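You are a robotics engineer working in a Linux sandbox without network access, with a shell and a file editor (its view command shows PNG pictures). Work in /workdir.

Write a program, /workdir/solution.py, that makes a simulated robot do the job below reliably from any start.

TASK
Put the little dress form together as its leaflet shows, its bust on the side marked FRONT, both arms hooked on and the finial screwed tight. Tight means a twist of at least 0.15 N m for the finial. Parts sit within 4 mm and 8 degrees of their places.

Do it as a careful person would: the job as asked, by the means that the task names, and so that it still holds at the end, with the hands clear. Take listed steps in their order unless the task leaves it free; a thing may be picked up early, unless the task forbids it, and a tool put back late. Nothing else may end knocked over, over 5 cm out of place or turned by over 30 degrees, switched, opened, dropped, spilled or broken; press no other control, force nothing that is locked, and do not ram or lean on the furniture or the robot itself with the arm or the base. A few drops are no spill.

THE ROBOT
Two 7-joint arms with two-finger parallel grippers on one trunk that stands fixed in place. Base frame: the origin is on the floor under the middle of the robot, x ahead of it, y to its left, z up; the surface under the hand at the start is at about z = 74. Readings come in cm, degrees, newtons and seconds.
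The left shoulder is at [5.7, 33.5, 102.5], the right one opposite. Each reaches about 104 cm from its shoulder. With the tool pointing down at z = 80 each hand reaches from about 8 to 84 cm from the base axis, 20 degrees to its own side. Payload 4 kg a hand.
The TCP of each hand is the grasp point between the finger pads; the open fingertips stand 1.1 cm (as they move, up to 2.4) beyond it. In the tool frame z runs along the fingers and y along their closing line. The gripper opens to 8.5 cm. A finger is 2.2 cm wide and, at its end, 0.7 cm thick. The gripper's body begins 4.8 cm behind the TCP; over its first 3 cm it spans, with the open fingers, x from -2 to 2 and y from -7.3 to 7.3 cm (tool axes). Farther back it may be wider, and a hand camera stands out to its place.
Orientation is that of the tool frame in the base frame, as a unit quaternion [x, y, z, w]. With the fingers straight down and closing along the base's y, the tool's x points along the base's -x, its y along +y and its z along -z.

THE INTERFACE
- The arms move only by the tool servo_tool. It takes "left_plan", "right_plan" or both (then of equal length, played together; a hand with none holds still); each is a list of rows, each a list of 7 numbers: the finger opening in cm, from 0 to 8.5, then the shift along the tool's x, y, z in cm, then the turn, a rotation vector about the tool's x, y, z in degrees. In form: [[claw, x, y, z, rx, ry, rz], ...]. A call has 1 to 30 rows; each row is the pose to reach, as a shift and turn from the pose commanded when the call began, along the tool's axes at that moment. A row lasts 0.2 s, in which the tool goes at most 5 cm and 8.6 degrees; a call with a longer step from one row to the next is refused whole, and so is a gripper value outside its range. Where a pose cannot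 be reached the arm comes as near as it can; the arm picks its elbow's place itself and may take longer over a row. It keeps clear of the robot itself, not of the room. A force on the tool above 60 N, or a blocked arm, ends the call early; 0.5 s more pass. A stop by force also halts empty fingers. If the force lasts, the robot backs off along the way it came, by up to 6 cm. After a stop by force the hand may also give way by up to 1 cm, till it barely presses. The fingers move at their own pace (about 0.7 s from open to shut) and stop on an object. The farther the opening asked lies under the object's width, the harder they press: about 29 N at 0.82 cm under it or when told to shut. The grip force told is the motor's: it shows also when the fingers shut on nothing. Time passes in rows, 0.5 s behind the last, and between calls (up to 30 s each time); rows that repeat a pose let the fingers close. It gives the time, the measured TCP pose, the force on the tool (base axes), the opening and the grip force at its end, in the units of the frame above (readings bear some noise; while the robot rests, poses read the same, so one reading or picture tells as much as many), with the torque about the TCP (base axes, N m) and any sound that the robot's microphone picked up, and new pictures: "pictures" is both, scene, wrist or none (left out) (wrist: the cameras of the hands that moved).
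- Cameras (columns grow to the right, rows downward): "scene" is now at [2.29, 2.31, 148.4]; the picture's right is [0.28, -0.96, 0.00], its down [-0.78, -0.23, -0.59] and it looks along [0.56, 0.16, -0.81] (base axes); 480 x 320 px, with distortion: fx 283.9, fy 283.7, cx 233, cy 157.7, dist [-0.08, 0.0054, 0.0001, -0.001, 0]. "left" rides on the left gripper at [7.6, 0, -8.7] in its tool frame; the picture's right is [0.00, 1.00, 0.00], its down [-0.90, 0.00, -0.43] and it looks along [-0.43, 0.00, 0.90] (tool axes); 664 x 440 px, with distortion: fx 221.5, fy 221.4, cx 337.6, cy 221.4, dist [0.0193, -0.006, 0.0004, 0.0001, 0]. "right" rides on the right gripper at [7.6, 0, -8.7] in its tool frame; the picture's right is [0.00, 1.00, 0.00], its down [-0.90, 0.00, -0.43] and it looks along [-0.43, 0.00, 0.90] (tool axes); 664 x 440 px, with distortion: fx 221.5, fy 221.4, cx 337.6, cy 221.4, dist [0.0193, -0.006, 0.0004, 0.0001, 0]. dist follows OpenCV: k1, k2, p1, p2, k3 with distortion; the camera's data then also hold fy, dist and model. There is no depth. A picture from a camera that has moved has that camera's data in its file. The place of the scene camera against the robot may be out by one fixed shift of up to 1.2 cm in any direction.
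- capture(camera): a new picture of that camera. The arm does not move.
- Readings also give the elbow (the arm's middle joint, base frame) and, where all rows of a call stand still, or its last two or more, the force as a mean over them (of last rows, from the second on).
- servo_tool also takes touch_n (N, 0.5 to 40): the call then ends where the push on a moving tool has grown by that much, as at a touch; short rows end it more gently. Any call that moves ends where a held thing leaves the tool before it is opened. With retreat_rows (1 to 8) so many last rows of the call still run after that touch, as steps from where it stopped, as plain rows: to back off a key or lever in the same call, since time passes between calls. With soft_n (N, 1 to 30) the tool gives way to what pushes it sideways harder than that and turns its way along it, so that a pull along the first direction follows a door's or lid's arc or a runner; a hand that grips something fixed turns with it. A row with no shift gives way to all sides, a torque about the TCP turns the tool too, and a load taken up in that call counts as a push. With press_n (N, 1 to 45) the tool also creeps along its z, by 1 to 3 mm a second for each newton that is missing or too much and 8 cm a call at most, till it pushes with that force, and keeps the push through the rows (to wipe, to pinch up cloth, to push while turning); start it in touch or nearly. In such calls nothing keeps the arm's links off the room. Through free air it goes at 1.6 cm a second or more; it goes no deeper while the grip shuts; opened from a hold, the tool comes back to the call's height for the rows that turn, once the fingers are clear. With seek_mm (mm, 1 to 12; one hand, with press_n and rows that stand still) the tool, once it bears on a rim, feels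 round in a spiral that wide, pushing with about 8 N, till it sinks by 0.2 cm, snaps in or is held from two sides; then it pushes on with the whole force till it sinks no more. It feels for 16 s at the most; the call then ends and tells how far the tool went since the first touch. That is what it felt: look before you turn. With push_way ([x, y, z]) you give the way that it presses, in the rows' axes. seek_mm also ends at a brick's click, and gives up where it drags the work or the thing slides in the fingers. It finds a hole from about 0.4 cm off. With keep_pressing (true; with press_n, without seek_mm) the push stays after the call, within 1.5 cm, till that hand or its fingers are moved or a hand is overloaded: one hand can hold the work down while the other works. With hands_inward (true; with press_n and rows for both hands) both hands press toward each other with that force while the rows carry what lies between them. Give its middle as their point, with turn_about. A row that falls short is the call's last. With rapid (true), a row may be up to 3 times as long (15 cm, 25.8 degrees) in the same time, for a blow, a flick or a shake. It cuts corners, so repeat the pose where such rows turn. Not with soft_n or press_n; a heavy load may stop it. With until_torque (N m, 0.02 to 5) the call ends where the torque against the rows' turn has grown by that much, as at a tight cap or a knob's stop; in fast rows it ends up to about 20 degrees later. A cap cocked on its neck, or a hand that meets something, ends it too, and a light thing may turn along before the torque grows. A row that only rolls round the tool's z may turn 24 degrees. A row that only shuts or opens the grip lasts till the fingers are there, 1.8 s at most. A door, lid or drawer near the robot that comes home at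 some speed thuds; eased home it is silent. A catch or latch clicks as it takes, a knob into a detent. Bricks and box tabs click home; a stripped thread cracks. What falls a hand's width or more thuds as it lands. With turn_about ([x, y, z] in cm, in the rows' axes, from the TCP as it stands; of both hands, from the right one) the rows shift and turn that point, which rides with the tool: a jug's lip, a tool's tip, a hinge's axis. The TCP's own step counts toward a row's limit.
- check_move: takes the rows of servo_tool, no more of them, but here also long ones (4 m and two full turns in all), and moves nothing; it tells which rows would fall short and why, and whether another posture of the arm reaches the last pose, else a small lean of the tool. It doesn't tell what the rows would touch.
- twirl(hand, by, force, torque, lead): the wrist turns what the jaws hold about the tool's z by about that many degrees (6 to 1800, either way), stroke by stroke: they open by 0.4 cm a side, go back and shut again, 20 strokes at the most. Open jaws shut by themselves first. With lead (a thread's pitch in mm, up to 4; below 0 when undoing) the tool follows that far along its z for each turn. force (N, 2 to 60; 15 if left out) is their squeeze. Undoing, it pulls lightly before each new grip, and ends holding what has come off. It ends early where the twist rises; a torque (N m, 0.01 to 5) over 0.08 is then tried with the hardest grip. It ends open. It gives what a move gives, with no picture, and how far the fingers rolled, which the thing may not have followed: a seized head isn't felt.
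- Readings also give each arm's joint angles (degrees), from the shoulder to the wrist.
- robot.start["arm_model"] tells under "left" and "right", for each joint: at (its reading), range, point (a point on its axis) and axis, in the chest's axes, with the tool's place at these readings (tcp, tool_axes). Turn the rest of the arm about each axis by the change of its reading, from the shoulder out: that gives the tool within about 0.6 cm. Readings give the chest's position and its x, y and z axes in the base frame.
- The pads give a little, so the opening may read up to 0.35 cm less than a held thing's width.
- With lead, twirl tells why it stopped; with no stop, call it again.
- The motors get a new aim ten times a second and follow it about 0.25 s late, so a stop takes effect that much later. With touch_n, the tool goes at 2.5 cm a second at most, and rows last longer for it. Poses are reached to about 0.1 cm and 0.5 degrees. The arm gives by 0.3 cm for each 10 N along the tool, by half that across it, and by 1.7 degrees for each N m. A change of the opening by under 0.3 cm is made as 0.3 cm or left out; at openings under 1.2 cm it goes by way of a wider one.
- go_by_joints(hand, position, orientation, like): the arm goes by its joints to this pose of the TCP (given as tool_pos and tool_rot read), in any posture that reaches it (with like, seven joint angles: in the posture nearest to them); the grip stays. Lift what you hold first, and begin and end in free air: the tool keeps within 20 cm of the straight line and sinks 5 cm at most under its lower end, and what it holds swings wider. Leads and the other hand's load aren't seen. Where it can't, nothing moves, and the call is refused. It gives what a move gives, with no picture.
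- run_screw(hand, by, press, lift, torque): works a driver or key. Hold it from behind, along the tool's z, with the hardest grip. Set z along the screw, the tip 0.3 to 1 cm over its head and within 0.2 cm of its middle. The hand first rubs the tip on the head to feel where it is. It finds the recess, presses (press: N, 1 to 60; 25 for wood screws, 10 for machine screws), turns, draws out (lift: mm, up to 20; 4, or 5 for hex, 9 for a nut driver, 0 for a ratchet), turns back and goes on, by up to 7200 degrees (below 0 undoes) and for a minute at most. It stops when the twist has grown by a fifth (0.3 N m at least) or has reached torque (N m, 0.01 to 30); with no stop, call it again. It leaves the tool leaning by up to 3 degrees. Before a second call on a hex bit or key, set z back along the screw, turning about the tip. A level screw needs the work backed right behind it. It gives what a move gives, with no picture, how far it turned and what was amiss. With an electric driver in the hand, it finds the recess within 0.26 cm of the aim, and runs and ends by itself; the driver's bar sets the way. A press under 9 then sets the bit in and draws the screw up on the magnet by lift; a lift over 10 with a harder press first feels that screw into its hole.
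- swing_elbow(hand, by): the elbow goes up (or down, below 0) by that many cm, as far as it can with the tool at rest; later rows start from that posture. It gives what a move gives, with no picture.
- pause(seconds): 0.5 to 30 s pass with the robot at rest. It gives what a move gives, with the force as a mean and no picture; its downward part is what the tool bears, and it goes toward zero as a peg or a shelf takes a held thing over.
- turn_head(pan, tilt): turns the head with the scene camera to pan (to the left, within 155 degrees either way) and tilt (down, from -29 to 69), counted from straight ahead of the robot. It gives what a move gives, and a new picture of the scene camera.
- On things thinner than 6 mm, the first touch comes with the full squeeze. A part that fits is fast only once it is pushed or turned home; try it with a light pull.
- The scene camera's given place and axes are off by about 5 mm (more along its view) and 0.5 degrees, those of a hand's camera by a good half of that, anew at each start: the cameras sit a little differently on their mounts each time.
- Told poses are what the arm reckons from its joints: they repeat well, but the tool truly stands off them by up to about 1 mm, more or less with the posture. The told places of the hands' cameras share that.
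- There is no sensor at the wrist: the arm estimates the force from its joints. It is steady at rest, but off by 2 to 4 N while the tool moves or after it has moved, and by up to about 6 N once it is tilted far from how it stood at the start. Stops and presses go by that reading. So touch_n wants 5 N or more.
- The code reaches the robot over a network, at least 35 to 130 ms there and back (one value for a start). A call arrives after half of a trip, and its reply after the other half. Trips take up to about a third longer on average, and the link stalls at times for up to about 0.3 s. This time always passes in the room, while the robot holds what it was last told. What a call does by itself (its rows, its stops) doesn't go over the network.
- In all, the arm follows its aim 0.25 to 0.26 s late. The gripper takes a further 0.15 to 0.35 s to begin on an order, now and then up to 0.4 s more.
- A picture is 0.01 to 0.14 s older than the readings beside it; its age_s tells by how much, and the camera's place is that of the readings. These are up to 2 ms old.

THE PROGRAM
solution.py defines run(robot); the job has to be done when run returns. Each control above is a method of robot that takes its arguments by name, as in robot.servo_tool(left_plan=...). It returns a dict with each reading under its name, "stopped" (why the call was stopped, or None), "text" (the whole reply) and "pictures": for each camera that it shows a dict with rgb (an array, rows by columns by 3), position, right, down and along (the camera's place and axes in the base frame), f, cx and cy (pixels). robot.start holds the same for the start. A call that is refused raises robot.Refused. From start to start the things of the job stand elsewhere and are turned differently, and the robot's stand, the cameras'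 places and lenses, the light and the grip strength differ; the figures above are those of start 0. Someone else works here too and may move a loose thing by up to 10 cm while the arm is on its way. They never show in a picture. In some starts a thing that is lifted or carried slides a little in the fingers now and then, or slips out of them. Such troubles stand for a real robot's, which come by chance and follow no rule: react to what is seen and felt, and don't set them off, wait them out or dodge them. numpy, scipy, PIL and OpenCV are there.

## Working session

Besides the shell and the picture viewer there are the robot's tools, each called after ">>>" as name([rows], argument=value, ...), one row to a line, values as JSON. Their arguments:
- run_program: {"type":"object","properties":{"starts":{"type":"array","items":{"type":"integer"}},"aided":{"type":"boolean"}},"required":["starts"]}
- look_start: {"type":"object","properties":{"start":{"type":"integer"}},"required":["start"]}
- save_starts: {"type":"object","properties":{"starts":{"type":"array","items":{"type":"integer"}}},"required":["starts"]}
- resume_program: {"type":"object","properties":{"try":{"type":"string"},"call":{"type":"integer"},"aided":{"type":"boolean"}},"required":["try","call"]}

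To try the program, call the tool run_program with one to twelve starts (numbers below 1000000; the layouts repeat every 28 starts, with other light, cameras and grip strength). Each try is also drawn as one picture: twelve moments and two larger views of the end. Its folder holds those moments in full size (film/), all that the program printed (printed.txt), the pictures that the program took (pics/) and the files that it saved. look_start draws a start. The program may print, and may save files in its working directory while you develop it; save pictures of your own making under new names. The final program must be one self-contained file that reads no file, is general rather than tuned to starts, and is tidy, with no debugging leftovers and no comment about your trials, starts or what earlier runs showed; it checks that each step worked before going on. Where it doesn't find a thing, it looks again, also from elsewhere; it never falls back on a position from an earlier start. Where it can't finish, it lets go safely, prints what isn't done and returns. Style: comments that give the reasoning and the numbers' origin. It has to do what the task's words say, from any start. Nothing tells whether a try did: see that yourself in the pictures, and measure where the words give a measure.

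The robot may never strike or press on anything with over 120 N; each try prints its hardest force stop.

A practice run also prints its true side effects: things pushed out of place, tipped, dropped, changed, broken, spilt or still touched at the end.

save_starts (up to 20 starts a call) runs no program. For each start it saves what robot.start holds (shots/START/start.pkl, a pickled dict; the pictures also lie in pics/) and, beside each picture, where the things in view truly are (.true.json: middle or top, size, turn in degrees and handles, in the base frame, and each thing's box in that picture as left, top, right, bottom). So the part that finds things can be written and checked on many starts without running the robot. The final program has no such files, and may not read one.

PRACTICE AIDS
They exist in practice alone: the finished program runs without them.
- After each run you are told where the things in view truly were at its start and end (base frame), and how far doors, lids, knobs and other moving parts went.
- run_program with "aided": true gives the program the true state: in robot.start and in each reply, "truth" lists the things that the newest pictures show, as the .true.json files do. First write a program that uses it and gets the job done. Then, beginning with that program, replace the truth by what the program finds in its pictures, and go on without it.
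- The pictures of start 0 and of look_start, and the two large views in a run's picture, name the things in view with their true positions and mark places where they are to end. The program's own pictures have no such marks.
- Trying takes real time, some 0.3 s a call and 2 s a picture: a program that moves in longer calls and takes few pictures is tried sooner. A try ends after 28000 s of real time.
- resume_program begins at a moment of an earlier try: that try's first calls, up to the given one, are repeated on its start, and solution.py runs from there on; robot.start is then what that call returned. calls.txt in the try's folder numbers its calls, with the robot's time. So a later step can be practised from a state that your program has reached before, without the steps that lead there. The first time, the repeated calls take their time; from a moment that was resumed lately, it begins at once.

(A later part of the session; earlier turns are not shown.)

```bash
cd /workdir && cat src/30_chain.py src/40_rig.py
```

```text
# ---------------------------------------------------------------- the arms' joints

class Chain:
    """The kinematics of one arm, from robot.start["arm_model"]."""

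    def __init__(self, start, hand):
        model, axes, chest = start["arm_model"][hand], np.array(start["chest axes"]), start["chest position"]
        self.side, self.zero = SIDE[hand], np.array(model["at"])
        self.low, self.high = np.array(model["range"]).T
        self.points = np.array(model["point"]) @ axes + chest
        self.axes = np.array([unit(a) for a in np.array(model["axis"]) @ axes])
        self.tool = shift(*(np.array(model["tcp"]) @ axes + chest))
        self.tool[:3, :3] = Rotation.from_matrix((np.array(model["tool_axes"]) @ axes).T).as_matrix()
        self.cross = np.array([np.cross(np.eye(3), a) for a in self.axes])
        self.wrist = put(inv(self.tool), self.points[5])

    def forward(self, joints):
        """For rows of joint angles: the tool's poses, and the joints' points and axes."""
        angles = np.radians(np.atleast_2d(joints) - self.zero)[..., None, None]
        turns = np.eye(3) + np.sin(angles) * self.cross + (1 - np.cos(angles)) * (self.cross @ self.cross)
        pose, points, axes = np.tile(np.eye(4), (len(turns), 1, 1)), [], []
        for k in range(7):
            points.append(pose[:, :3, :3] @ self.points[k] + pose[:, :3, 3])
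            axes.append(pose[:, :3, :3] @ self.axes[k])
            pose[:, :3, :3] = pose[:, :3, :3] @ turns[:, k]
            pose[:, :3, 3] = points[k] - pose[:, :3, :3] @ self.points[k]
        return pose @ self.tool, np.stack(points, 1), np.stack(axes, 1)

    def solve(self, goal, seeds, rounds):
        """Joint angles that reach a pose with the least motion from each seed, as the arm does."""
        joints = np.array(seeds, float, ndmin=2)
        for _ in range(rounds):
            poses, points, axes = self.forward(joints)
            turning = Rotation.from_matrix(goal[:3, :3] @ poses[:, :3, :3].transpose(0, 2, 1)).as_rotvec()
            error = np.c_[goal[:3, 3] - poses[:, :3, 3], 30 * turning]      # a radian weighs as 30 cm
            if np.abs(error).max() < 0.01:
                break
            slopes = np.concatenate([np.cross(axes, poses[:, None, :3, 3] - points), 30 * axes], 2)
            step = np.degrees(slopes @ np.linalg.solve(slopes.transpose(0, 2, 1) @ slopes + 2 * np.eye(6),
                                                       error[..., None]))[..., 0]
            joints += step * np.minimum(1, 35 / (np.abs(step).max(1, keepdims=True) + 1e-9))
            joints[:, 1::2] = joints[:, 1::2].clip(self.low[1::2], self.high[1::2])
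        return joints, np.linalg.norm(error, axis=1) < 0.08

    def strain(self, goal):
        """A quick guess of how awkward a pose is, from the wrist's place; inf if out of reach.

        Upper arm and forearm span 73.5 cm. A hand that points back at its own shoulder is awkward.
        """
        line = put(goal, self.wrist) - self.points[1]
        span = np.linalg.norm(line)
        if not 30 < span < 72.6:
            return np.inf
        return ((max(0, span - 66) / 5) ** 2 + (max(0, 42 - span) / 8) ** 2
                + (max(0, angle(line, goal[:3, 2]) - 100) / 20) ** 2)

    def postures(self, goal):
        """Postures that reach a pose with the elbow up and the wrist bent the usual way, best first."""
        line = put(goal, self.wrist) - self.points[1]
        seeds = np.array([[-self.side * heading(line) + 0.7 * swing, 40, swing, 75, roll, 65, 0]
                          for swing in (-50, -20, 15) for roll in (-70, 0, 70)])
        tools = self.forward(seeds)[0]
        seeds[:, 6] = [np.degrees(np.arctan2(t[:3, 1] @ goal[:3, 0] - t[:3, 0] @ goal[:3, 1],
                                             t[:3, 0] @ goal[:3, 0] + t[:3, 1] @ goal[:3, 1])) for t in tools]
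        seeds[:, 6] *= np.sign(self.axes[6] @ self.tool[:3, 2])
        joints, reached = self.solve(goal, seeds, 25)
        joints[:, ::2] = (joints[:, ::2] + 180) % 360 - 180
        joints = joints[reached & (joints[:, 5] > 12) & (np.abs(joints[:, 4]) < 150) & self.within(joints)]
        room = np.minimum(joints - self.low, self.high - joints)
        cost = (((np.maximum(0, 35 - room) / 15) ** 2).sum(1) + ((joints[:, 2] + 20) / 45) ** 2
                + (joints[:, 4] / 120) ** 2 + (np.maximum(0, 35 - joints[:, 5]) / 15) ** 2)
        return joints[np.argsort(cost)]

    def within(self, joints):
        return (np.minimum(joints - self.low, self.high - joints) > (4, 4, 4, 7, 4, 2, 5)).all(-1)

    def follow(self, joints, poses):
        """The postures along a row of poses, or None if a joint runs out on the way."""
        path = []
        for pose in poses:
            (joints,), (reached,) = self.solve(pose, joints, 8)
            if not (reached and self.within(joints)):
                return None
            path.append(joints)


def between(start, goal, step=4.0, twist=8.0):
    """Poses along the straight way to a goal, at most `step` cm and `twist` degrees apart."""
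    change = six(inv(start) @ goal)
    count = max(1, int(np.ceil(max(np.linalg.norm(change[:3]) / step, np.linalg.norm(change[3:]) / twist))))
    return [start @ from_six(change * k / count) for k in range(1, count + 1)]


# ---------------------------------------------------------------- moving and looking

class Slipped(Trouble):
    """The part is no longer between the fingers."""


class Refusal(Trouble):
    """The robot has refused a call, and has not moved."""


class Hand:
    """One arm with its gripper and camera."""

    def __init__(self, start, name):
        self.name, self.chain = name, Chain(start, name)
        self.mount = np.zeros(6)        # the camera's true pose in its told frame
        self.aim = None                 # the pose last commanded
        self.opening = OPEN             # the opening last commanded
        self.load = None                # the Thing in its fingers,
        self.held = None                # that thing's pose in the tool frame,
        self.width = None               # its width there,
        self.final = False              # and whether the grasp is meant for fitting it
        self.update(start)
        self.aim = self.tool
        self.camera = inv(self.tool) @ View(start["pictures"][name], self.mount).told

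    def update(self, reply):
        self.tool = shift(*reply[self.name + "_tool_pos"])
        self.tool[:3, :3] = Rotation.from_quat(reply[self.name + "_tool_rot"]).as_matrix()
        self.joints = np.array(reply[self.name + "_joint angles"], float)
        self.gap = float(reply[self.name + "_grip_width"])
        self.force = np.array(reply[self.name + "_wrist_force"], float)
        self.torque = np.array(reply[self.name + "_wrist_torque"], float)

    def carried(self):
        return [(self.load.solid, self.tool @ self.held)] if self.load else []

    def solids(self):
        return [(hand_at(self.gap), self.tool)] + self.carried()


# The links between the joints' points (and the tool's back end), with their radii and a margin.
LINKS = ((1, 3, 6.0), (3, 5, 5.5), (5, 6, 4.8))
PARKS = [(38, 33, 105), (48, 36, 122), (28, 50, 108), (56, 38, 110)]    # where the left hand waits; mirrored for the right
TRUNK = np.array([(0, 0, z) for z in range(80, 156, 5)], float)     # the mast with the head on it


class Rig:
    """The robot, and what it knows of the table."""

    def __init__(self, robot):
        self.robot = robot
        self.hands = {name: Hand(robot.start, name) for name in HANDS}
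        self.things = {name: Thing(name, name.split()[0]) for name in
                       ("foot", "bust", "hip", "waist", "pole", "arm 1", "arm 2", "finial", "cap")}
        self.room = None
        self.dead_ends = []     # (hand, pose) to which no way was found; they are not planned again

    def other(self, hand):
        return self.hands[OTHER[hand.name]]

    def call(self, control, **arguments):
        try:
            reply = getattr(self.robot, control)(**arguments)
        except self.robot.Refused as refusal:
            raise Refusal(str(refusal)) from None
        if control != "capture":        # a picture comes without readings
            for hand in self.hands.values():
                hand.update(reply)
        return reply

    def known(self, *but):
        """(solid, pose) of the parts that are neither lost nor held."""
        return [(t.solid, t.pose) for t in self.things.values() if t.pose is not None and t not in but]

    # ------------------------------------------------------------ looking

    def view_of(self, hand, picture):
        view = View(picture, hand.mount, hand.tool, hand.gap)
        # The camera's told place strays from the tool's by a millimetre; it is the tool that is steered.
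        view.told[:3, 3] += hand.tool[:3, 3] - (view.told @ inv(hand.camera))[:3, 3]
        view.hides = [(hand_at(h.gap, with_camera=h is not hand), h.tool) for h in self.hands.values()]
        return view

    def look(self, hand):
        return self.view_of(hand, self.call("capture", camera=hand.name)["pictures"][hand.name])

    # ------------------------------------------------------------ keeping clear

    def obstacles(self, *but, beside=None):
        """Points on everything to keep clear of; with `beside`, on that hand's fellow too."""
        solids = self.known(*but) + (self.other(beside).solids() if beside else [])
        return np.vstack([self.room.clutter, skins(solids)])

    def hand_clearance(self, poses, opening, points):
        """The least distance of the hand in these poses from the points and walls, and from the table."""
        shape, least, lowest = hand_at(opening), 5.0, np.inf
        points = around(points, np.vstack([put(pose, shape.points) for pose in poses]), 3.0)
        for pose in poses:
            least = min(least, shape.distance(put(inv(pose), points), 3.0).min(initial=5.0))
            table, walls = self.room.distance(put(pose, shape.points))
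            least, lowest = min(least, walls.min()), min(lowest, table.min())
        return least, lowest

    def load_clearance(self, solid, poses, points):
        least, points = 5.0, around(points, np.vstack([put(pose, solid.points) for pose in poses]), 3.0)
        for pose in poses:
            least = min(least, solid.distance(put(inv(pose), points), 3.0).min(initial=5.0),
                        self.room.distance(put(pose, solid.points))[1].min())
        return least

    def link_clearance(self, hand, path, points, fellow=None, alone=False):
        """The least distance of the arm's links from the points, the other arm and (unless `alone`) the room."""
        def balls(chain, joints):
            at = chain.forward(joints)[1]
            steps = np.linspace(0, 1, 8)[:, None]
            centres = np.concatenate([at[:, a, None] + steps * (at[:, b] - at[:, a])[:, None] for a, b, _ in LINKS], 1)
            return centres.reshape(-1, 3), np.tile(np.repeat([r for *_, r in LINKS], len(steps)), len(at))
        centres, radii = balls(hand.chain, path)
        least = 5.0 if alone else min((cdist(TRUNK, centres) - radii - 12).min(),
                                      (np.minimum(*self.room.distance(centres)) - radii).min())
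        points = around(points, centres, radii.max() + 5)[::2]
        if len(points):
            least = min(least, (cKDTree(points, balanced_tree=False).query(centres, distance_upper_bound=12)[0] - radii).min())
        if fellow is not None:
            theirs, their_radii = balls(self.other(hand).chain, fellow)
            tools = hand.chain.forward(path)[0]
            body = np.concatenate([put(tool, [(0, 0, -6), (0, 0, -14)]) for tool in tools])
            centres, radii = np.vstack([centres, body]), np.r_[radii, np.full(len(body), 8.0)]
            least = min(least, (cdist(centres, theirs) - radii[:, None] - their_radii).min())
        return least

    def clearance(self, hand, path, points):
        """The least room that the arm, hand and load have along a row of postures."""
        poses = hand.chain.forward(path)[0]
        least = min(self.link_clearance(hand, path, points, self.other(hand).joints),
                    *self.hand_clearance(poses, max(hand.gap, hand.opening), points))
        if hand.load:
            poses = poses @ hand.held
            least = min(least, self.load_clearance(hand.load.solid, poses, points),
                        min(put(pose, hand.load.solid.points)[:, 2].min() for pose in poses) - self.room.table)
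        return least

    # ------------------------------------------------------------ short moves

    def servo(self, hand, poses, **options):
        """Leads the tool through these poses. Gives why it stopped early, or None."""
        poses = list(poses) + [poses[-1]] * 2       # two more rows let it settle
        for first in range(0, len(poses), 30):
            part, base = poses[first:first + 30], hand.aim
            rows = [[float(hand.opening), *six(inv(base) @ pose).tolist()] for pose in part]
            stopped = self.call("servo_tool", pictures="none", **{hand.name + "_plan": rows}, **options)["stopped"]
            hand.aim = hand.tool if stopped else clean(part[-1])
            self.check_load(hand)
            if stopped:
                return stopped
        return None

    def move(self, hand, goal, step=3.0, **options):
        return self.servo(hand, between(hand.aim, goal, step), **options)

    def move_free(self, hand, goal, step=2.0):
        """A straight move on which nothing ought to be met."""
        stopped = self.move(hand, goal, step)
        distance, turned_by = gap(hand.tool, goal)
        if stopped or distance > 0.9 or turned_by > 3:
            hand.aim = hand.aim if stopped else hand.tool
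            raise Trouble(f"the {hand.name} hand ended {distance:.1f} cm short of its goal ({stopped})")

    def true_aim(self, hand, goal):
        """What to command so that the readings, which trail the aim a little, come to `goal`."""
        return placed(hand.aim @ inv(hand.tool) @ goal, goal[:3, 3] + hand.aim[:3, 3] - hand.tool[:3, 3])

    def grip(self, hand, opening):
        hand.opening = float(np.clip(opening, 0, OPEN))
        self.call("servo_tool", pictures="none", **{hand.name + "_plan": [[hand.opening] + [0.0] * 6] * 2})

    def check_load(self, hand):
        """The pads give by 0.35 cm at the most, so fingers that have shut further are empty."""
        if hand.load and hand.gap < hand.width - 0.55:
            lost, hand.load = hand.load, None
            raise Slipped(f"the {lost.name} has slipped out of the {hand.name} hand")

    # ------------------------------------------------------------ long moves

    def waypoints(self, hand, goal, scattered):
        """Both ends of a way, then the same raised or drawn back, then some scattered round those."""
        chain, nodes = hand.chain, [hand.joints, goal]
        for joints in nodes[:2]:
            tool = chain.forward(joints)[0][0]
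            home = (44, chain.side * 18, tool[2, 3]) - tool[:3, 3]
            for back, rise in ((0, 6), (0, 14), (0.3, 8), (0.6, 8), (0.6, 18), (1, 12), (1, 24), (-0.3, 10)):
                path = chain.follow(joints, between(tool, shift(*(back * home + rise * UP)) @ tool, 6.0))
                if path is not None:
                    nodes.append(path[-1])
        nodes += [np.r_[(a[:6] + b[:6]) / 2, c[6]] for a, b in zip(nodes[5:7], nodes[:-3:-1]) for c in (a, b)]
        random = np.random.default_rng(0)
        more = np.array([random.dirichlet([0.5, 0.5]) @ random.choice(nodes, 2) + random.normal(0, 12, 7)
                         for _ in range(scattered)]).reshape(-1, 7)
        return nodes + list(more[chain.within(more)])

    def route(self, hand, goal, scattered=0):
        """Postures to pass on the way to a posture: the shortest clear chain of straight lines in the joints."""
        nodes, points = self.waypoints(hand, goal, scattered), self.obstacles(beside=hand)
        rooms = [self.clearance(hand, node[None], points) for node in nodes]
        if rooms[1] < 0:
            return None
        tips = hand.chain.forward(nodes)[0][:, :3, 3]
        cost = {(a, b): 8 + np.linalg.norm(tips[a] - tips[b]) + 0.15 * np.abs(nodes[a] - nodes[b]).max()
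                for a, b in itertools.permutations(range(len(nodes)), 2) if all(k < 2 or rooms[k] > 2 for k in (a, b))}
        checked = set()
        for _ in range(300):
            best = {0: (0.0, [0])}
            for _ in range(4):
                for (a, b), length in cost.items():
                    if a in best and best[a][0] + length < best.get(b, (np.inf,))[0]:
                        best[b] = (best[a][0] + length, best[a][1] + [b])
            if 1 not in best:
                break
            order = best[1][1]
            for a, b in zip(order, order[1:]):
                if (a, b) not in checked:
                    # A way keeps 2 cm of room, or nearly as much as its ends have.
                    count = int(np.abs(nodes[a] - nodes[b]) @ (0.5, 0.5, 0.35, 0.35, 0.2, 0.2, 0.1) / 1.2) + 2
                    least = min(2.0, *(rooms[k] - 0.2 * abs(rooms[k]) - 0.1 for k in (a, b)))
                    if self.clearance(hand, np.linspace(nodes[a], nodes[b], count), points) < least:
                        del cost[a, b]
                        break
                    checked.add((a, b))
            else:
                return [nodes[k] for k in order[1:]]
        return None

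    def travel(self, hand, joints, alone=False):
        """Takes the arm to a posture. Unless it is to go `alone`, the other arm makes way if it has to."""
        if np.abs(joints - hand.joints).max() < 0.5:
            return
        stops = self.route(hand, joints)
        if stops is None and not alone and self.park(self.other(hand), np.linspace(hand.joints, joints, 12)):
            stops = self.route(hand, joints)
        stops = stops or self.route(hand, joints, 40)
        if stops is None:
            self.dead_ends.append((hand, hand.chain.forward(joints)[0][0]))
            raise Trouble(f"the {hand.name} arm finds no clear way")
        for stop in stops:
            # Short legs hold the robot to the line that was checked.
            count = int((np.abs(stop - hand.joints) / (35, 35, 45, 45, 60, 45, 110)).max()) + 1
            for posture in np.linspace(hand.joints, stop, count + 1)[1:]:
                self.leg(hand, posture)

    def leg(self, hand, posture, halvings=2):
        """One move by the joints. If the robot refuses it, it is halved, and at last led by rows."""
        goal = hand.chain.forward(posture)[0][0]
        try:
            stopped = self.call("go_by_joints", hand=hand.name, position=goal[:3, 3].tolist(), like=posture.tolist(),
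                                orientation=Rotation.from_matrix(goal[:3, :3]).as_quat().tolist())["stopped"]
        except Refusal:
            if halvings:
                self.leg(hand, (hand.joints + posture) / 2, halvings - 1)
                self.leg(hand, posture, halvings - 1)
                return
            stopped = self.move(hand, goal, 0.5, touch_n=15)
        arrived = not stopped and gap(hand.tool, goal)[0] < 0.6
        hand.aim = goal if arrived else hand.tool
        self.check_load(hand)
        if not arrived:
            raise Trouble(f"the {hand.name} arm was stopped on its way ({stopped})")

    def posture_for(self, hand, poses, points, fellow=None):
        """A posture for the first pose from which the arm can go straight on through the others."""
        if any(tried is hand and np.less(gap(pose, poses[0]), (2.5, 12)).all() for tried, pose in self.dead_ends):
            return None
        line = [p for a, b in zip(poses, poses[1:]) for p in between(a, b)]
        for joints in hand.chain.postures(poses[0])[:5]:
            path = hand.chain.follow(joints, [poses[0]] + line)
            if path is not None and self.link_clearance(hand, path, points, fellow) > 1.5:
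                return joints
        return None

    def go_to(self, hand, *poses, fellow=None):
        """Takes the tool to the first pose, in a posture that suits the others too.

        The other arm makes way, unless it holds something or has to stay in the posture `fellow`.
        """
        joints, other = self.posture_for(hand, poses, self.obstacles(), fellow), self.other(hand)
        if joints is None:
            self.dead_ends.append((hand, poses[0]))
            raise Trouble(f"the {hand.name} arm has no posture for its next move")
        alone, ahead = fellow is not None or other.load is not None, hand.chain.follow(joints, [poses[0], *poses])
        ahead = joints[None] if ahead is None else ahead
        if not alone and self.room_beside(other, other.joints, ahead) < 2.9:
            self.park(other, ahead)
        self.travel(hand, joints, alone)

    def room_beside(self, hand, joints, busy):
        """The room between an empty hand's arm in this posture, and the other arm in the postures `busy`."""
        other, points = self.other(hand), put(hand.chain.forward(joints)[0][0], hand_at(OPEN).skin)
        return min(self.link_clearance(other, busy, points, joints, alone=True),
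                   self.hand_clearance(other.chain.forward(busy)[0], OPEN, points)[0])

    def park(self, hand, busy=None):
        """Draws a hand back, high over the table, and out of the way of the other arm's postures `busy`.

        Tells if it had to move.
        """
        side, points, options = hand.chain.side, self.obstacles(), []
        for (x, y, z), head in itertools.product(PARKS, (90, 180, 270)):
            pose = placed(lean(side * head, 0), (x, side * y, z))
            joints = self.posture_for(hand, [pose], points)
            if joints is not None and self.hand_clearance([pose], OPEN, points)[0] > 2.5:
                room = 3.0 if busy is None else min(3.0, self.room_beside(hand, joints, busy))
                options.append((10 * (2.9 - room) + PARKS.index((x, y, z)) + abs(joints[6] - hand.joints[6]) / 200, joints))
            if head == 270 and any(cost < PARKS.index((x, y, z)) + 1 for cost, _ in options):
                break
        if not options:
            raise Trouble(f"the {hand.name} arm finds no place to wait")
        joints = min(options, key=lambda option: option[0])[1]
        if np.linalg.norm(hand.chain.forward(joints)[0][0, :3, 3] - hand.tool[:3, 3]) < 3:
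            return False
        self.travel(hand, joints, alone=busy is not None)
        return True
```

```bash
cd /workdir && cat src/50_eyes.py src/60_plan.py
```

```text
# ---------------------------------------------------------------- keeping track of the parts

TABLE = 74.0
# Where the left hand looks from, as (x, y, z, head, tilt, flip); the right hand mirrors them. The
# hand turns by half a turn on the way, which tells a camera's errors from a part's place.
STATIONS = [(50, 20, 102, 90, 0, False), (67, 27, 100, 0, 25, True), (66, 6, 98, 0, 30, True), (52, 8, 96, 180, 0, False)]


class Moved(Trouble):
    """Something is not where it was last seen."""


class Watch(Rig):
    """Finds the parts, and looks at them again whenever it matters."""

    astray = False      # the form has been moved, and is not found again yet

    def loads(self):
        return [pair for hand in self.hands.values() for pair in hand.carried()]

    def holder(self, thing):
        return next((hand for hand in self.hands.values() if hand.load is thing), None)

    def lost(self):
        return [thing for thing in self.things.values() if thing.pose is None and not self.holder(thing)]

    def sweep(self, hand, stations):
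        """Pictures from high over the table. A station gives way to the form and the other hand."""
        views, side = [], hand.chain.side
        self.grip(hand, OPEN)
        for x, y, z, head, tilt, flip in stations:
            points = self.obstacles(beside=hand)
            poses = (placed(lean(side * head, tilt, flip), (x - back, side * (y + out), z + rise))
                     for back, out, rise in ((0, 0, 0), (0, 0, 6), (0, 8, 4), (8, 4, 6), (8, 14, 6), (16, 8, 6)))
            pose = next((p for p in poses if self.hand_clearance([p], OPEN, points)[0] > 2.9
                         and self.posture_for(hand, [p], points) is not None), None)
            try:
                if pose is not None:
                    self.go_to(hand, pose)
                    self.servo(hand, [hand.aim])
                    views.append(self.look(hand))
            except Trouble as trouble:
                print(f"A viewpoint is left out: {trouble}.")
        self.park(hand)
        return views

    def find(self, views, hull):
        """Seeks all lost parts in these views, the large ones first."""
        for thing in self.lost():
            thing.pose = search(thing.kind, thing.solid, hull, views, self.room.cells, self.known() + self.loads())

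    def find_form(self, views):
        """Seeks the form, which was moved, in these views."""
        x, y, _ = self.things["foot"].middle
        cells = self.room.cells & (np.hypot(GRID_X[:, None] - x, GRID_Y - y) < 14)
        pose = search("foot", self.form(), Hull(views, TABLE, self.loads()), views, cells, self.loose() + self.loads())
        self.astray = pose is None
        if pose is not None:
            self.shift_form(pose)

    def survey(self):
        """Maps the table, finds the parts, and calibrates both hands' cameras on them."""
        views = [self.view_of(hand, self.robot.start["pictures"][hand.name]) for hand in self.hands.values()]
        mounts = [hand.mount for hand in self.hands.values()]
        adjust([], views, (12, 8, 5, 3), mounts=mounts)
        self.room = Room(Hull(views, TABLE))
        for hand in self.hands.values():
            views += self.sweep(hand, STATIONS)
        hull = Hull(views, TABLE)
        self.room = Room(hull)
        self.find(views, hull)
        found = [thing for thing in self.things.values() if thing.pose is not None]
        fits = [on_table(thing.kind, thing.pose) for thing in found]
        for fit in fits:
            fit.slack[2] = 0.2
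        adjust(fits, views, (4, 3, 2, 2), mounts=mounts)
        for thing, fit in zip(found, fits):
            thing.pose = fit.pose
        self.room.note_clutter(Hull(views, TABLE), self.known())

    def find_lost(self):
        """Looks the table over again, with the hands that are free."""
        views = [view for hand in self.hands.values() if not hand.load for view in self.sweep(hand, STATIONS)]
        if self.astray:
            self.find_form(views)
        tall = [(t.solid, t.pose) for t in self.things.values() if t.fitted and t.pose is not None]
        self.find(views, Hull(views, TABLE, tall + self.loads()))

    def recheck(self, view, wanted):
        """Sees whether a part, and the loose ones around it, still lie where they lay."""
        place, gone = wanted.middle, []
        for thing in self.things.values():
            if thing.pose is None or thing.fitted or np.linalg.norm(thing.middle - place) > 25:
                continue
            fit = on_table(thing.kind, thing.pose, 0.3 if thing is wanted else 0.15)
            adjust([fit], [view], (6, 4, 2, 2) if thing is wanted else (4, 2), self.known(thing) + self.loads())
            self.note("recheck", thing, fit)
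            if fit.seen > 20 and fit.support < (0.45 if thing is wanted else 0.25):
                gone.append(thing)
            elif thing is wanted:
                thing.pose = fit.pose
        for thing in gone:
            thing.pose = None
        if gone:
            raise Moved(f"the {' and the '.join(thing.name for thing in gone)} is no longer where it lay")

    # ------------------------------------------------------------ the form, and what a hand holds

    def form(self, *but):
        """The parts fitted so far as one solid, in the foot's frame."""
        to_foot = inv(self.things["foot"].pose)
        return Solid([(material, put(to_foot @ thing.pose, corners)) for thing in self.things.values()
                      if thing.fitted and thing not in but for material, corners in thing.solid.pieces])

    def shift_form(self, pose):
        change = pose @ inv(self.things["foot"].pose)
        for thing in self.things.values():
            if thing.fitted:
                thing.pose = clean(change @ thing.pose)

    def loose(self):
        return self.known(*[thing for thing in self.things.values() if thing.fitted])

    def in_hand(self, hand, views, others, roll=1.0):
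        """A fit of the hand's load. The pads hold it across: it can slide and turn between them,
        and roll about its own z by some `roll` degrees."""
        pose = hand.tool @ hand.held
        about = hand.tool @ shift(z=fingertip(hand.gap) - 1) @ turn(y=np.degrees(np.arctan2(*hand.held[[0, 2], 2])))
        best = None
        for loose, reaches in ((1, (6, 4, 3, 2)), (3, (24, 16, 10, 6, 4, 2))):
            fit = Fit(hand.load.solid, pose, about, [0.25 * loose, 0.12, 0.25 * loose, 1.5, 3 * loose, roll])
            adjust([fit], views, reaches, others)
            self.note("in hand", hand.load, fit)
            if best is None or fit.support > best.support + 0.05:
                best = fit
            if best.support > 0.7:
                break
        return best

    def check_grasp(self, hand, views):
        """Measures how the load sits in the hand. An arm is round, and rolls as the fingers shut."""
        fit = self.in_hand(hand, views, self.known(), 8.0 if hand.load.kind == "arm" and len(views) > 1 else 1.5)
        if fit.support > 0.35:
            hand.held = inv(hand.tool) @ fit.pose
        return fit.support > 0.35

    def measure(self, views, host, hand=None):
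        """Measures the form, its part `host` and a hand's load in the same views.

        The cameras' errors then hardly enter into how they stand to one another. Tells whether
        the host is seen where it belongs.
        """
        foot, others = self.things["foot"], self.loose()
        whole = Fit(self.form(), foot.pose, foot.pose, (0.6, 0.6, 0.05, 0.05, 0.05, 3))
        drifts = [view.drift for view in views[1:]]
        adjust([whole], views, (8, 5, 3), others + self.loads(), drifts=drifts)
        self.note("form", foot, whole)
        if whole.support < 0.35:
            self.find_form(views)
            raise Moved("the form is no longer where it stood")
        self.shift_form(whole.pose)
        fits = [Fit(host.solid, host.pose, host.pose, (0.1, 0.1, 0.3 if host.kind == "finial" else 0.05, 0.3, 0.3, 2))]
        if hand:
            fits.append(self.in_hand(hand, views, self.known()))
        adjust(fits, views, (5, 3, 2, 2), self.known(host), drifts=drifts)
        self.note("host", host, fits[0])
        host.pose = fits[0].pose
        if hand:
            self.note("load", hand.load, fits[1])
            if fits[1].support < 0.3:
                raise Trouble(f"the {hand.load.name} is not seen as it should sit in the hand")
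            hand.held = inv(hand.tool) @ fits[1].pose
        return fits[0].support > 0.35 or fits[0].seen < 15

    def note(self, *details):
        pass


# ---------------------------------------------------------------- choosing grasps and places

SPARE = 2.0         # the fingers open by this much more than a part's width,
NARROW = 1.1        # and by this much where there is little room: five times the error of a close look
ABOVE = 2.5         # a part comes to the form this far over its entry
BACK_OFF = 6.0      # a hand that has let go draws back along its fingers by this much
DETOUR = 4.0        # what a second grasp costs, on the scale of the grasps' own costs
STROKE = 100.0      # the finial is turned by this much at a time, which the arms manage at full stretch

Seat = namedtuple("Seat", "host offset")       # a place on the form: the host's pose times the offset


def cheapest(candidates, price, enough=4, patience=150):
    """The best of (guess, item) pairs as (cost, item), or None.

    `price` gives what an item costs on top of its guess, inf if it will not do. That takes time,
    so the items are priced in the order of their guesses, till a few have turned out usable.
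    """
    best, usable = None, 0
    for guess, item in sorted((c for c in candidates if c[0] < np.inf), key=lambda c: c[0])[:patience]:
        if usable == enough or (best and guess >= best[0]):
            break
        cost = guess + price(item)
        usable += cost < np.inf
        if cost < (best[0] if best else np.inf):
            best = cost, item
    return best


class Planner(Watch):
    """Works out, from what is known now, how a part can get to its place."""

    def way_price(self, hand, poses, opening, points, least=0.5, fellow=None):
        """The price of leading a hand straight through these poses: it grows as the room shrinks."""
        line = [poses[0]] + [p for a, b in zip(poses, poses[1:]) for p in between(a, b, 1.5)]
        room, height = self.hand_clearance(line, opening, points)
        if room < least or height < 0 or self.posture_for(hand, poses, points, fellow) is None:
            return np.inf
        return 0.6 * max(0.0, 2.9 - room) + 5 * max(0.0, 0.8 - room)

    # ------------------------------------------------------------ on the table

    def table_way(self, solid, pose, grasp):
        """The tool over a part and at it, the fingertips kept 1.5 mm off the table."""
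        tool = pose @ grasp.tool
        tips = put(tool, Solid(pads(grasp.width)).points)[:, 2].min()
        tool = shift(z=np.clip(self.room.table + 0.15 - tips, 0, 0.4)) @ tool
        return [shift(z=max(5.0, put(pose, solid.points)[:, 2].max() + 2.5 - tips)) @ tool, tool]

    def table_price(self, hand, thing, pose, grasp):
        poses = self.table_way(thing.solid, pose, grasp)
        if self.hand_clearance(between(*poses, 1.5), grasp.width + NARROW, put(pose, thing.solid.skin))[0] < 0.15:
            return np.inf
        return self.way_price(hand, poses, grasp.width + NARROW, self.obstacles(thing), 0.2)

    def spare(self, thing, poses, width):
        """How much wider than a part the fingers may open on this way."""
        room = self.hand_clearance(between(*poses, 1.5), width + NARROW, self.obstacles(thing))[0]
        return float(np.clip(NARROW + 2 * (room - 0.6), NARROW, SPARE))

    def picks(self, thing, pose, onward):
        """(guess, (hand, grasp)) for taking a part; `onward` gives the cost of what follows."""
        for hand in self.hands.values():
            for index, grasp in enumerate(GRASPS[thing.kind]):
                tool = pose @ grasp.tool
                if tool[2, 2] < -0.45:          # no flatter than 63 degrees: the wrist must clear the table
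                    strain = hand.chain.strain(tool)
                    if strain < np.inf:
                        yield grasp.cost + strain + onward(hand, index), (hand, grasp)

    # ------------------------------------------------------------ on the form

    def seats(self, thing):
        """The ways in which a part may sit on the form."""
        name, offset = SEATS[thing.kind]
        host = self.things[name]
        if thing.kind == "arm":
            taken = [t.pose[:3, 3] for t in self.things.values() if t.kind == "arm" and t.fitted]
            return [Seat(host, side @ offset) for side in (turn(), turn(z=180))
                    if all(np.linalg.norm((host.pose @ side @ offset)[:3, 3] - p) > SOCKET_Y for p in taken)]
        return [Seat(host, offset @ turn(z=spin)) for spin in range(0, 360, SYMMETRY[thing.kind] or 15)]

    def form_way(self, thing, seat, tool):
        """The tool over the form, with the part seated, at the ends of a stroke, and drawn back."""
        place = seat.host.pose @ seat.offset
        seated = [place @ turn(z=s * STROKE / 2) @ tool for s in ((0, 1, -1) if thing.kind == "finial" else (0,))]
        return [shift(z=way_in(thing.kind) + ABOVE) @ seated[0], *seated, seated[-1] @ shift(z=-BACK_OFF)]

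    def choose_seat(self, hand, thing, tool, width):
        """(cost, seat) for a part that is held with the tool at this pose in its frame."""
        points = self.obstacles(thing)
        ways = [(seat, self.form_way(thing, seat, tool)) for seat in self.seats(thing)]
        best = cheapest([(max(hand.chain.strain(pose) for pose in way[:-1]), (seat, way)) for seat, way in ways],
                        lambda item: self.way_price(hand, item[1], width + 1.2, points, 0.2), enough=2, patience=6)
        return best and (best[0], best[1][0])

    def seating_costs(self, thing):
        """A function that gives the cost of fitting a part with a hand and one of its grasps."""
        @functools.lru_cache(maxsize=None)
        def cost(hand, index):
            grasp = GRASPS[thing.kind][index]
            if not SYMMETRY[thing.kind]:        # a round part: the grasp's heading does not matter
                first = next(k for k, g in enumerate(GRASPS[thing.kind]) if np.allclose(g.tool[2], grasp.tool[2]))
                if first != index:
                    return cost(hand, first)
            best = grasp.final and self.choose_seat(hand, thing, grasp.tool, grasp.width)
            return best[0] if best else np.inf
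        return cost

    def choose_turner(self):
        """(hand, grasp, seat) for turning the finial where it sits."""
        finial = self.things["finial"]
        styles = {g.cost: g for g in GRASPS["finial"] if g.final}.values()
        options = [(best[0] + grasp.cost, hand, grasp, best[1]) for hand in self.hands.values() for grasp in styles
                   if (best := self.choose_seat(hand, finial, grasp.tool, grasp.width))]
        if not options:
            raise Trouble("no hand can turn the finial")
        return min(options, key=lambda option: option[0])[1:]

    def choose_hold(self, holder, way):
        """A grasp that keeps the foot still while the other hand goes through the poses `way`."""
        foot, worker = self.things["foot"], self.other(holder)
        points, fellow = self.obstacles(beside=holder), self.postures_along(worker, way)
        ways = [(grasp, [foot.pose @ grasp.tool @ shift(z=-back) for back in (BACK_OFF, 0)]) for grasp in GRASPS["foot"]]
        best = cheapest([(grasp.cost + holder.chain.strain(poses[1]), (grasp, poses)) for grasp, poses in ways],
                        lambda item: self.way_price(holder, item[1], item[0].width + SPARE, points, 0.15, fellow), 8)
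        if best is None:
            raise Trouble("no way is found to hold the foot")
        return best[1][0]

    @staticmethod
    def postures_along(hand, way):
        """The postures that an arm will go through, from where it is, on its way through these poses."""
        path = hand.chain.follow(hand.joints, [p for a, b in zip([hand.tool, *way], way) for p in between(a, b, 4.0, 15.0)])
        return hand.joints if path is None else path

    # ------------------------------------------------------------ ways round

    def choose_pick(self, thing):
        """(hand, grasp): if possible one that fits the part, else one that can pass it on."""
        seating = self.seating_costs(thing)

        def price(item):
            return self.table_price(item[0], thing, thing.pose, item[1])

        def price_with(onward):
            def total(item):
                cost = price(item)
                best = cost < np.inf and onward(item[0], thing, item[1], seating)
                return cost + best[0] if best else np.inf
            return total

        best = cheapest(self.picks(thing, thing.pose, seating), price)
        for count, onward in enumerate([self.choose_hand_over] * (thing.kind == "arm") + [self.choose_spot], 1):
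            if best is None or best[0] > count * (DETOUR + 3):
                detour = cheapest(self.picks(thing, thing.pose, lambda *_: DETOUR), price_with(onward), enough=2, patience=40)
                best = min(filter(None, (best, detour)), key=lambda b: b[0], default=None)
        if best is None:
            raise Trouble(f"no way is found to take the {thing.name}")
        return best[1]

    def with_hand_over(self, thing, seating):
        """Like `seating`, but an arm, which never lies as it must be held, may change hands first."""
        finals = [index for index, grasp in enumerate(GRASPS[thing.kind]) if grasp.final]
        if thing.kind != "arm":
            return seating
        return lambda hand, _: DETOUR + min(seating(self.other(hand), index) for index in finals)

    def choose_spot(self, hand, thing, grasp, seating):
        """(cost, pose): where to put a part down; with `seating`, so that it can then be taken the right way."""
        points, seating = self.obstacles(thing), seating and self.with_hand_over(thing, seating)
        tree, candidates = cKDTree(points[points[:, 2] < self.room.table + 12, :2]), []
        for down in RESTS.get(thing.kind, [STANDING]):
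            rest = resting(thing.kind, down)
            for x, y, yaw in itertools.product((44, 51, 58), range(-28, 29, 7), range(0, 360, 30)):
                pose = shift(x, y, self.room.table) @ turn(z=yaw) @ rest
                tool = pose @ grasp.tool
                if tool[2, 2] < -0.45 and hand.chain.strain(tool) < 3:
                    room = tree.query(put(pose, thing.solid.skin[::6])[:, :2])[0].min()
                    if room > 3:
                        after = min((guess for guess, _ in self.picks(thing, pose, seating)), default=np.inf) if seating else 0
                        candidates.append((hand.chain.strain(tool) + after + 0.3 * max(0, 8 - room), pose))

        def price(pose):
            cost = self.table_price(hand, thing, pose, grasp)
            if not seating:
                return cost
            options = list(self.picks(thing, pose, seating))
            best = cost < np.inf and cheapest(options, lambda o: self.table_price(o[0], thing, pose, o[1]), 1, 6)
            return cost + best[0] - min(guess for guess, _ in options) if best else np.inf
        return cheapest(candidates, price, enough=3, patience=60)

    def choose_hand_over(self, giver, thing, grasp, seating):
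        """(cost, (the giver's pose, the taker's grasp)) for passing a part from hand to hand.

        That is done low over the table, so that a part that slips has not far to fall.
        """
        taker, points, candidates = self.other(giver), self.obstacles(thing), []
        for index, theirs in enumerate(GRASPS[thing.kind]):
            if not theirs.final or seating(taker, index) == np.inf:
                continue
            across = inv(grasp.tool) @ theirs.tool
            room = self.hand_clearance_from(across, theirs.width, grasp.width)
            if room < 0.4:
                continue
            for head, tilt, roll in itertools.product((30, 60, 90), (20, 40, 60, 75), range(0, 360, 20)):
                axes = lean(-giver.chain.side * head, tilt) @ turn(z=roll)
                if (axes @ across)[2, 2] < -0.15:
                    for place in itertools.product((43, 49), (-14, 0, 14), (85, 92)):
                        pose = placed(axes, place)
                        candidates.append((theirs.cost + seating(taker, index) + max(0, 1.5 - room) + (place[2] - 85) / 7
                                           + giver.chain.strain(pose) + taker.chain.strain(pose @ across)
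                                           + max(pose[2, 2], (pose @ across)[2, 2]) + 1, (pose, theirs)))

        def price(item):
            pose, theirs = item
            part = pose @ inv(grasp.tool)
            ways = [pose, pose @ shift(z=-BACK_OFF)], [part @ theirs.tool @ shift(z=-BACK_OFF), part @ theirs.tool]
            if (min(min(self.hand_clearance(way, OPEN, points)) for way in ways) < 2.5
                    or self.load_clearance(thing.solid, [part], points) < 2.5):
                return np.inf
            joints = self.posture_for(giver, ways[0], points)
            return np.inf if joints is None else self.way_price(taker, ways[1], OPEN, points, 2.5, joints)
        return cheapest(candidates, price, enough=1, patience=400)

    @staticmethod
    def hand_clearance_from(across, width, fellow_width):
        """The room between two hands, as one comes to the pose `across` in the other's frame."""
        shape, fellow = hand_at(width + SPARE), hand_at(fellow_width + 1.2).skin
        return min(shape.distance(put(inv(across @ shift(z=-back)), fellow), 3.0).min() for back in (0, 2, 4, 6))

    # ------------------------------------------------------------ where to watch from

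    def viewpoint(self, watcher, way, groups, joint):
        """A pose from which the free hand sees the other one's work, square to that one's own view.

        The working hand will go through the poses `way`. Each of `groups` is a set of points of
        which a good share should be seen.
        """
        worker = self.other(watcher)
        line = [way[0]] + [p for a, b in zip(way, way[1:]) for p in between(a, b, 4.0, 25.0)]
        points = np.vstack([self.obstacles(beside=watcher), skins((hand_at(worker.gap + SPARE), p) for p in line)])
        fellow, screens = self.postures_along(worker, way), self.known() + worker.solids()
        own = unit((joint - (worker.tool @ worker.camera)[:3, 3]) * (1, 1, 0))
        candidates = []
        for head, (tilt, flip), distance, rise in itertools.product(
                range(-135, 136, 15), ((20, False), (35, False), (50, False), (60, True), (78, True)), (16, 20, 25), (-18, 0, 12)):
            axes = lean(head, tilt, flip)
            sight = put(turn(z=head), (np.sin(dip := np.radians(tilt + (-25.5 if flip else 25.5) + rise)), 0, -np.cos(dip)))
            pose = placed(axes, joint - distance * sight - put(axes, watcher.camera[:3, 3]))
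            candidates.append((watcher.chain.strain(pose) + 4 * (unit(sight * (1, 1, 0)) @ own) ** 2
                               + distance / 6 + 3 * sight[2] ** 2, pose))

        def price(pose):
            if min(self.hand_clearance([pose], OPEN, points)) < 2.9:
                return np.inf
            camera, cost = pose @ watcher.camera, 0.0
            for group in groups:
                local, rays = put(inv(camera), group), group - camera[:3, 3]
                depth = np.linalg.norm(rays, axis=1)
                seen = (np.abs(local[:, :2]) < local[:, 2:] * (1.3, 0.9)).all(1)
                for solid, at in screens + [(hand_at(OPEN, with_camera=False), pose)]:
                    seen &= solid.hit(put(inv(at), camera[:3, 3]), rays / depth[:, None] @ at[:3, :3])[0] > depth - 0.5
                cost -= np.log(min(1.0, 0.05 + 2 * seen.mean()))
            return np.inf if self.posture_for(watcher, [pose], points, fellow) is None else cost
        best = cheapest(candidates, price, enough=40, patience=600)
```

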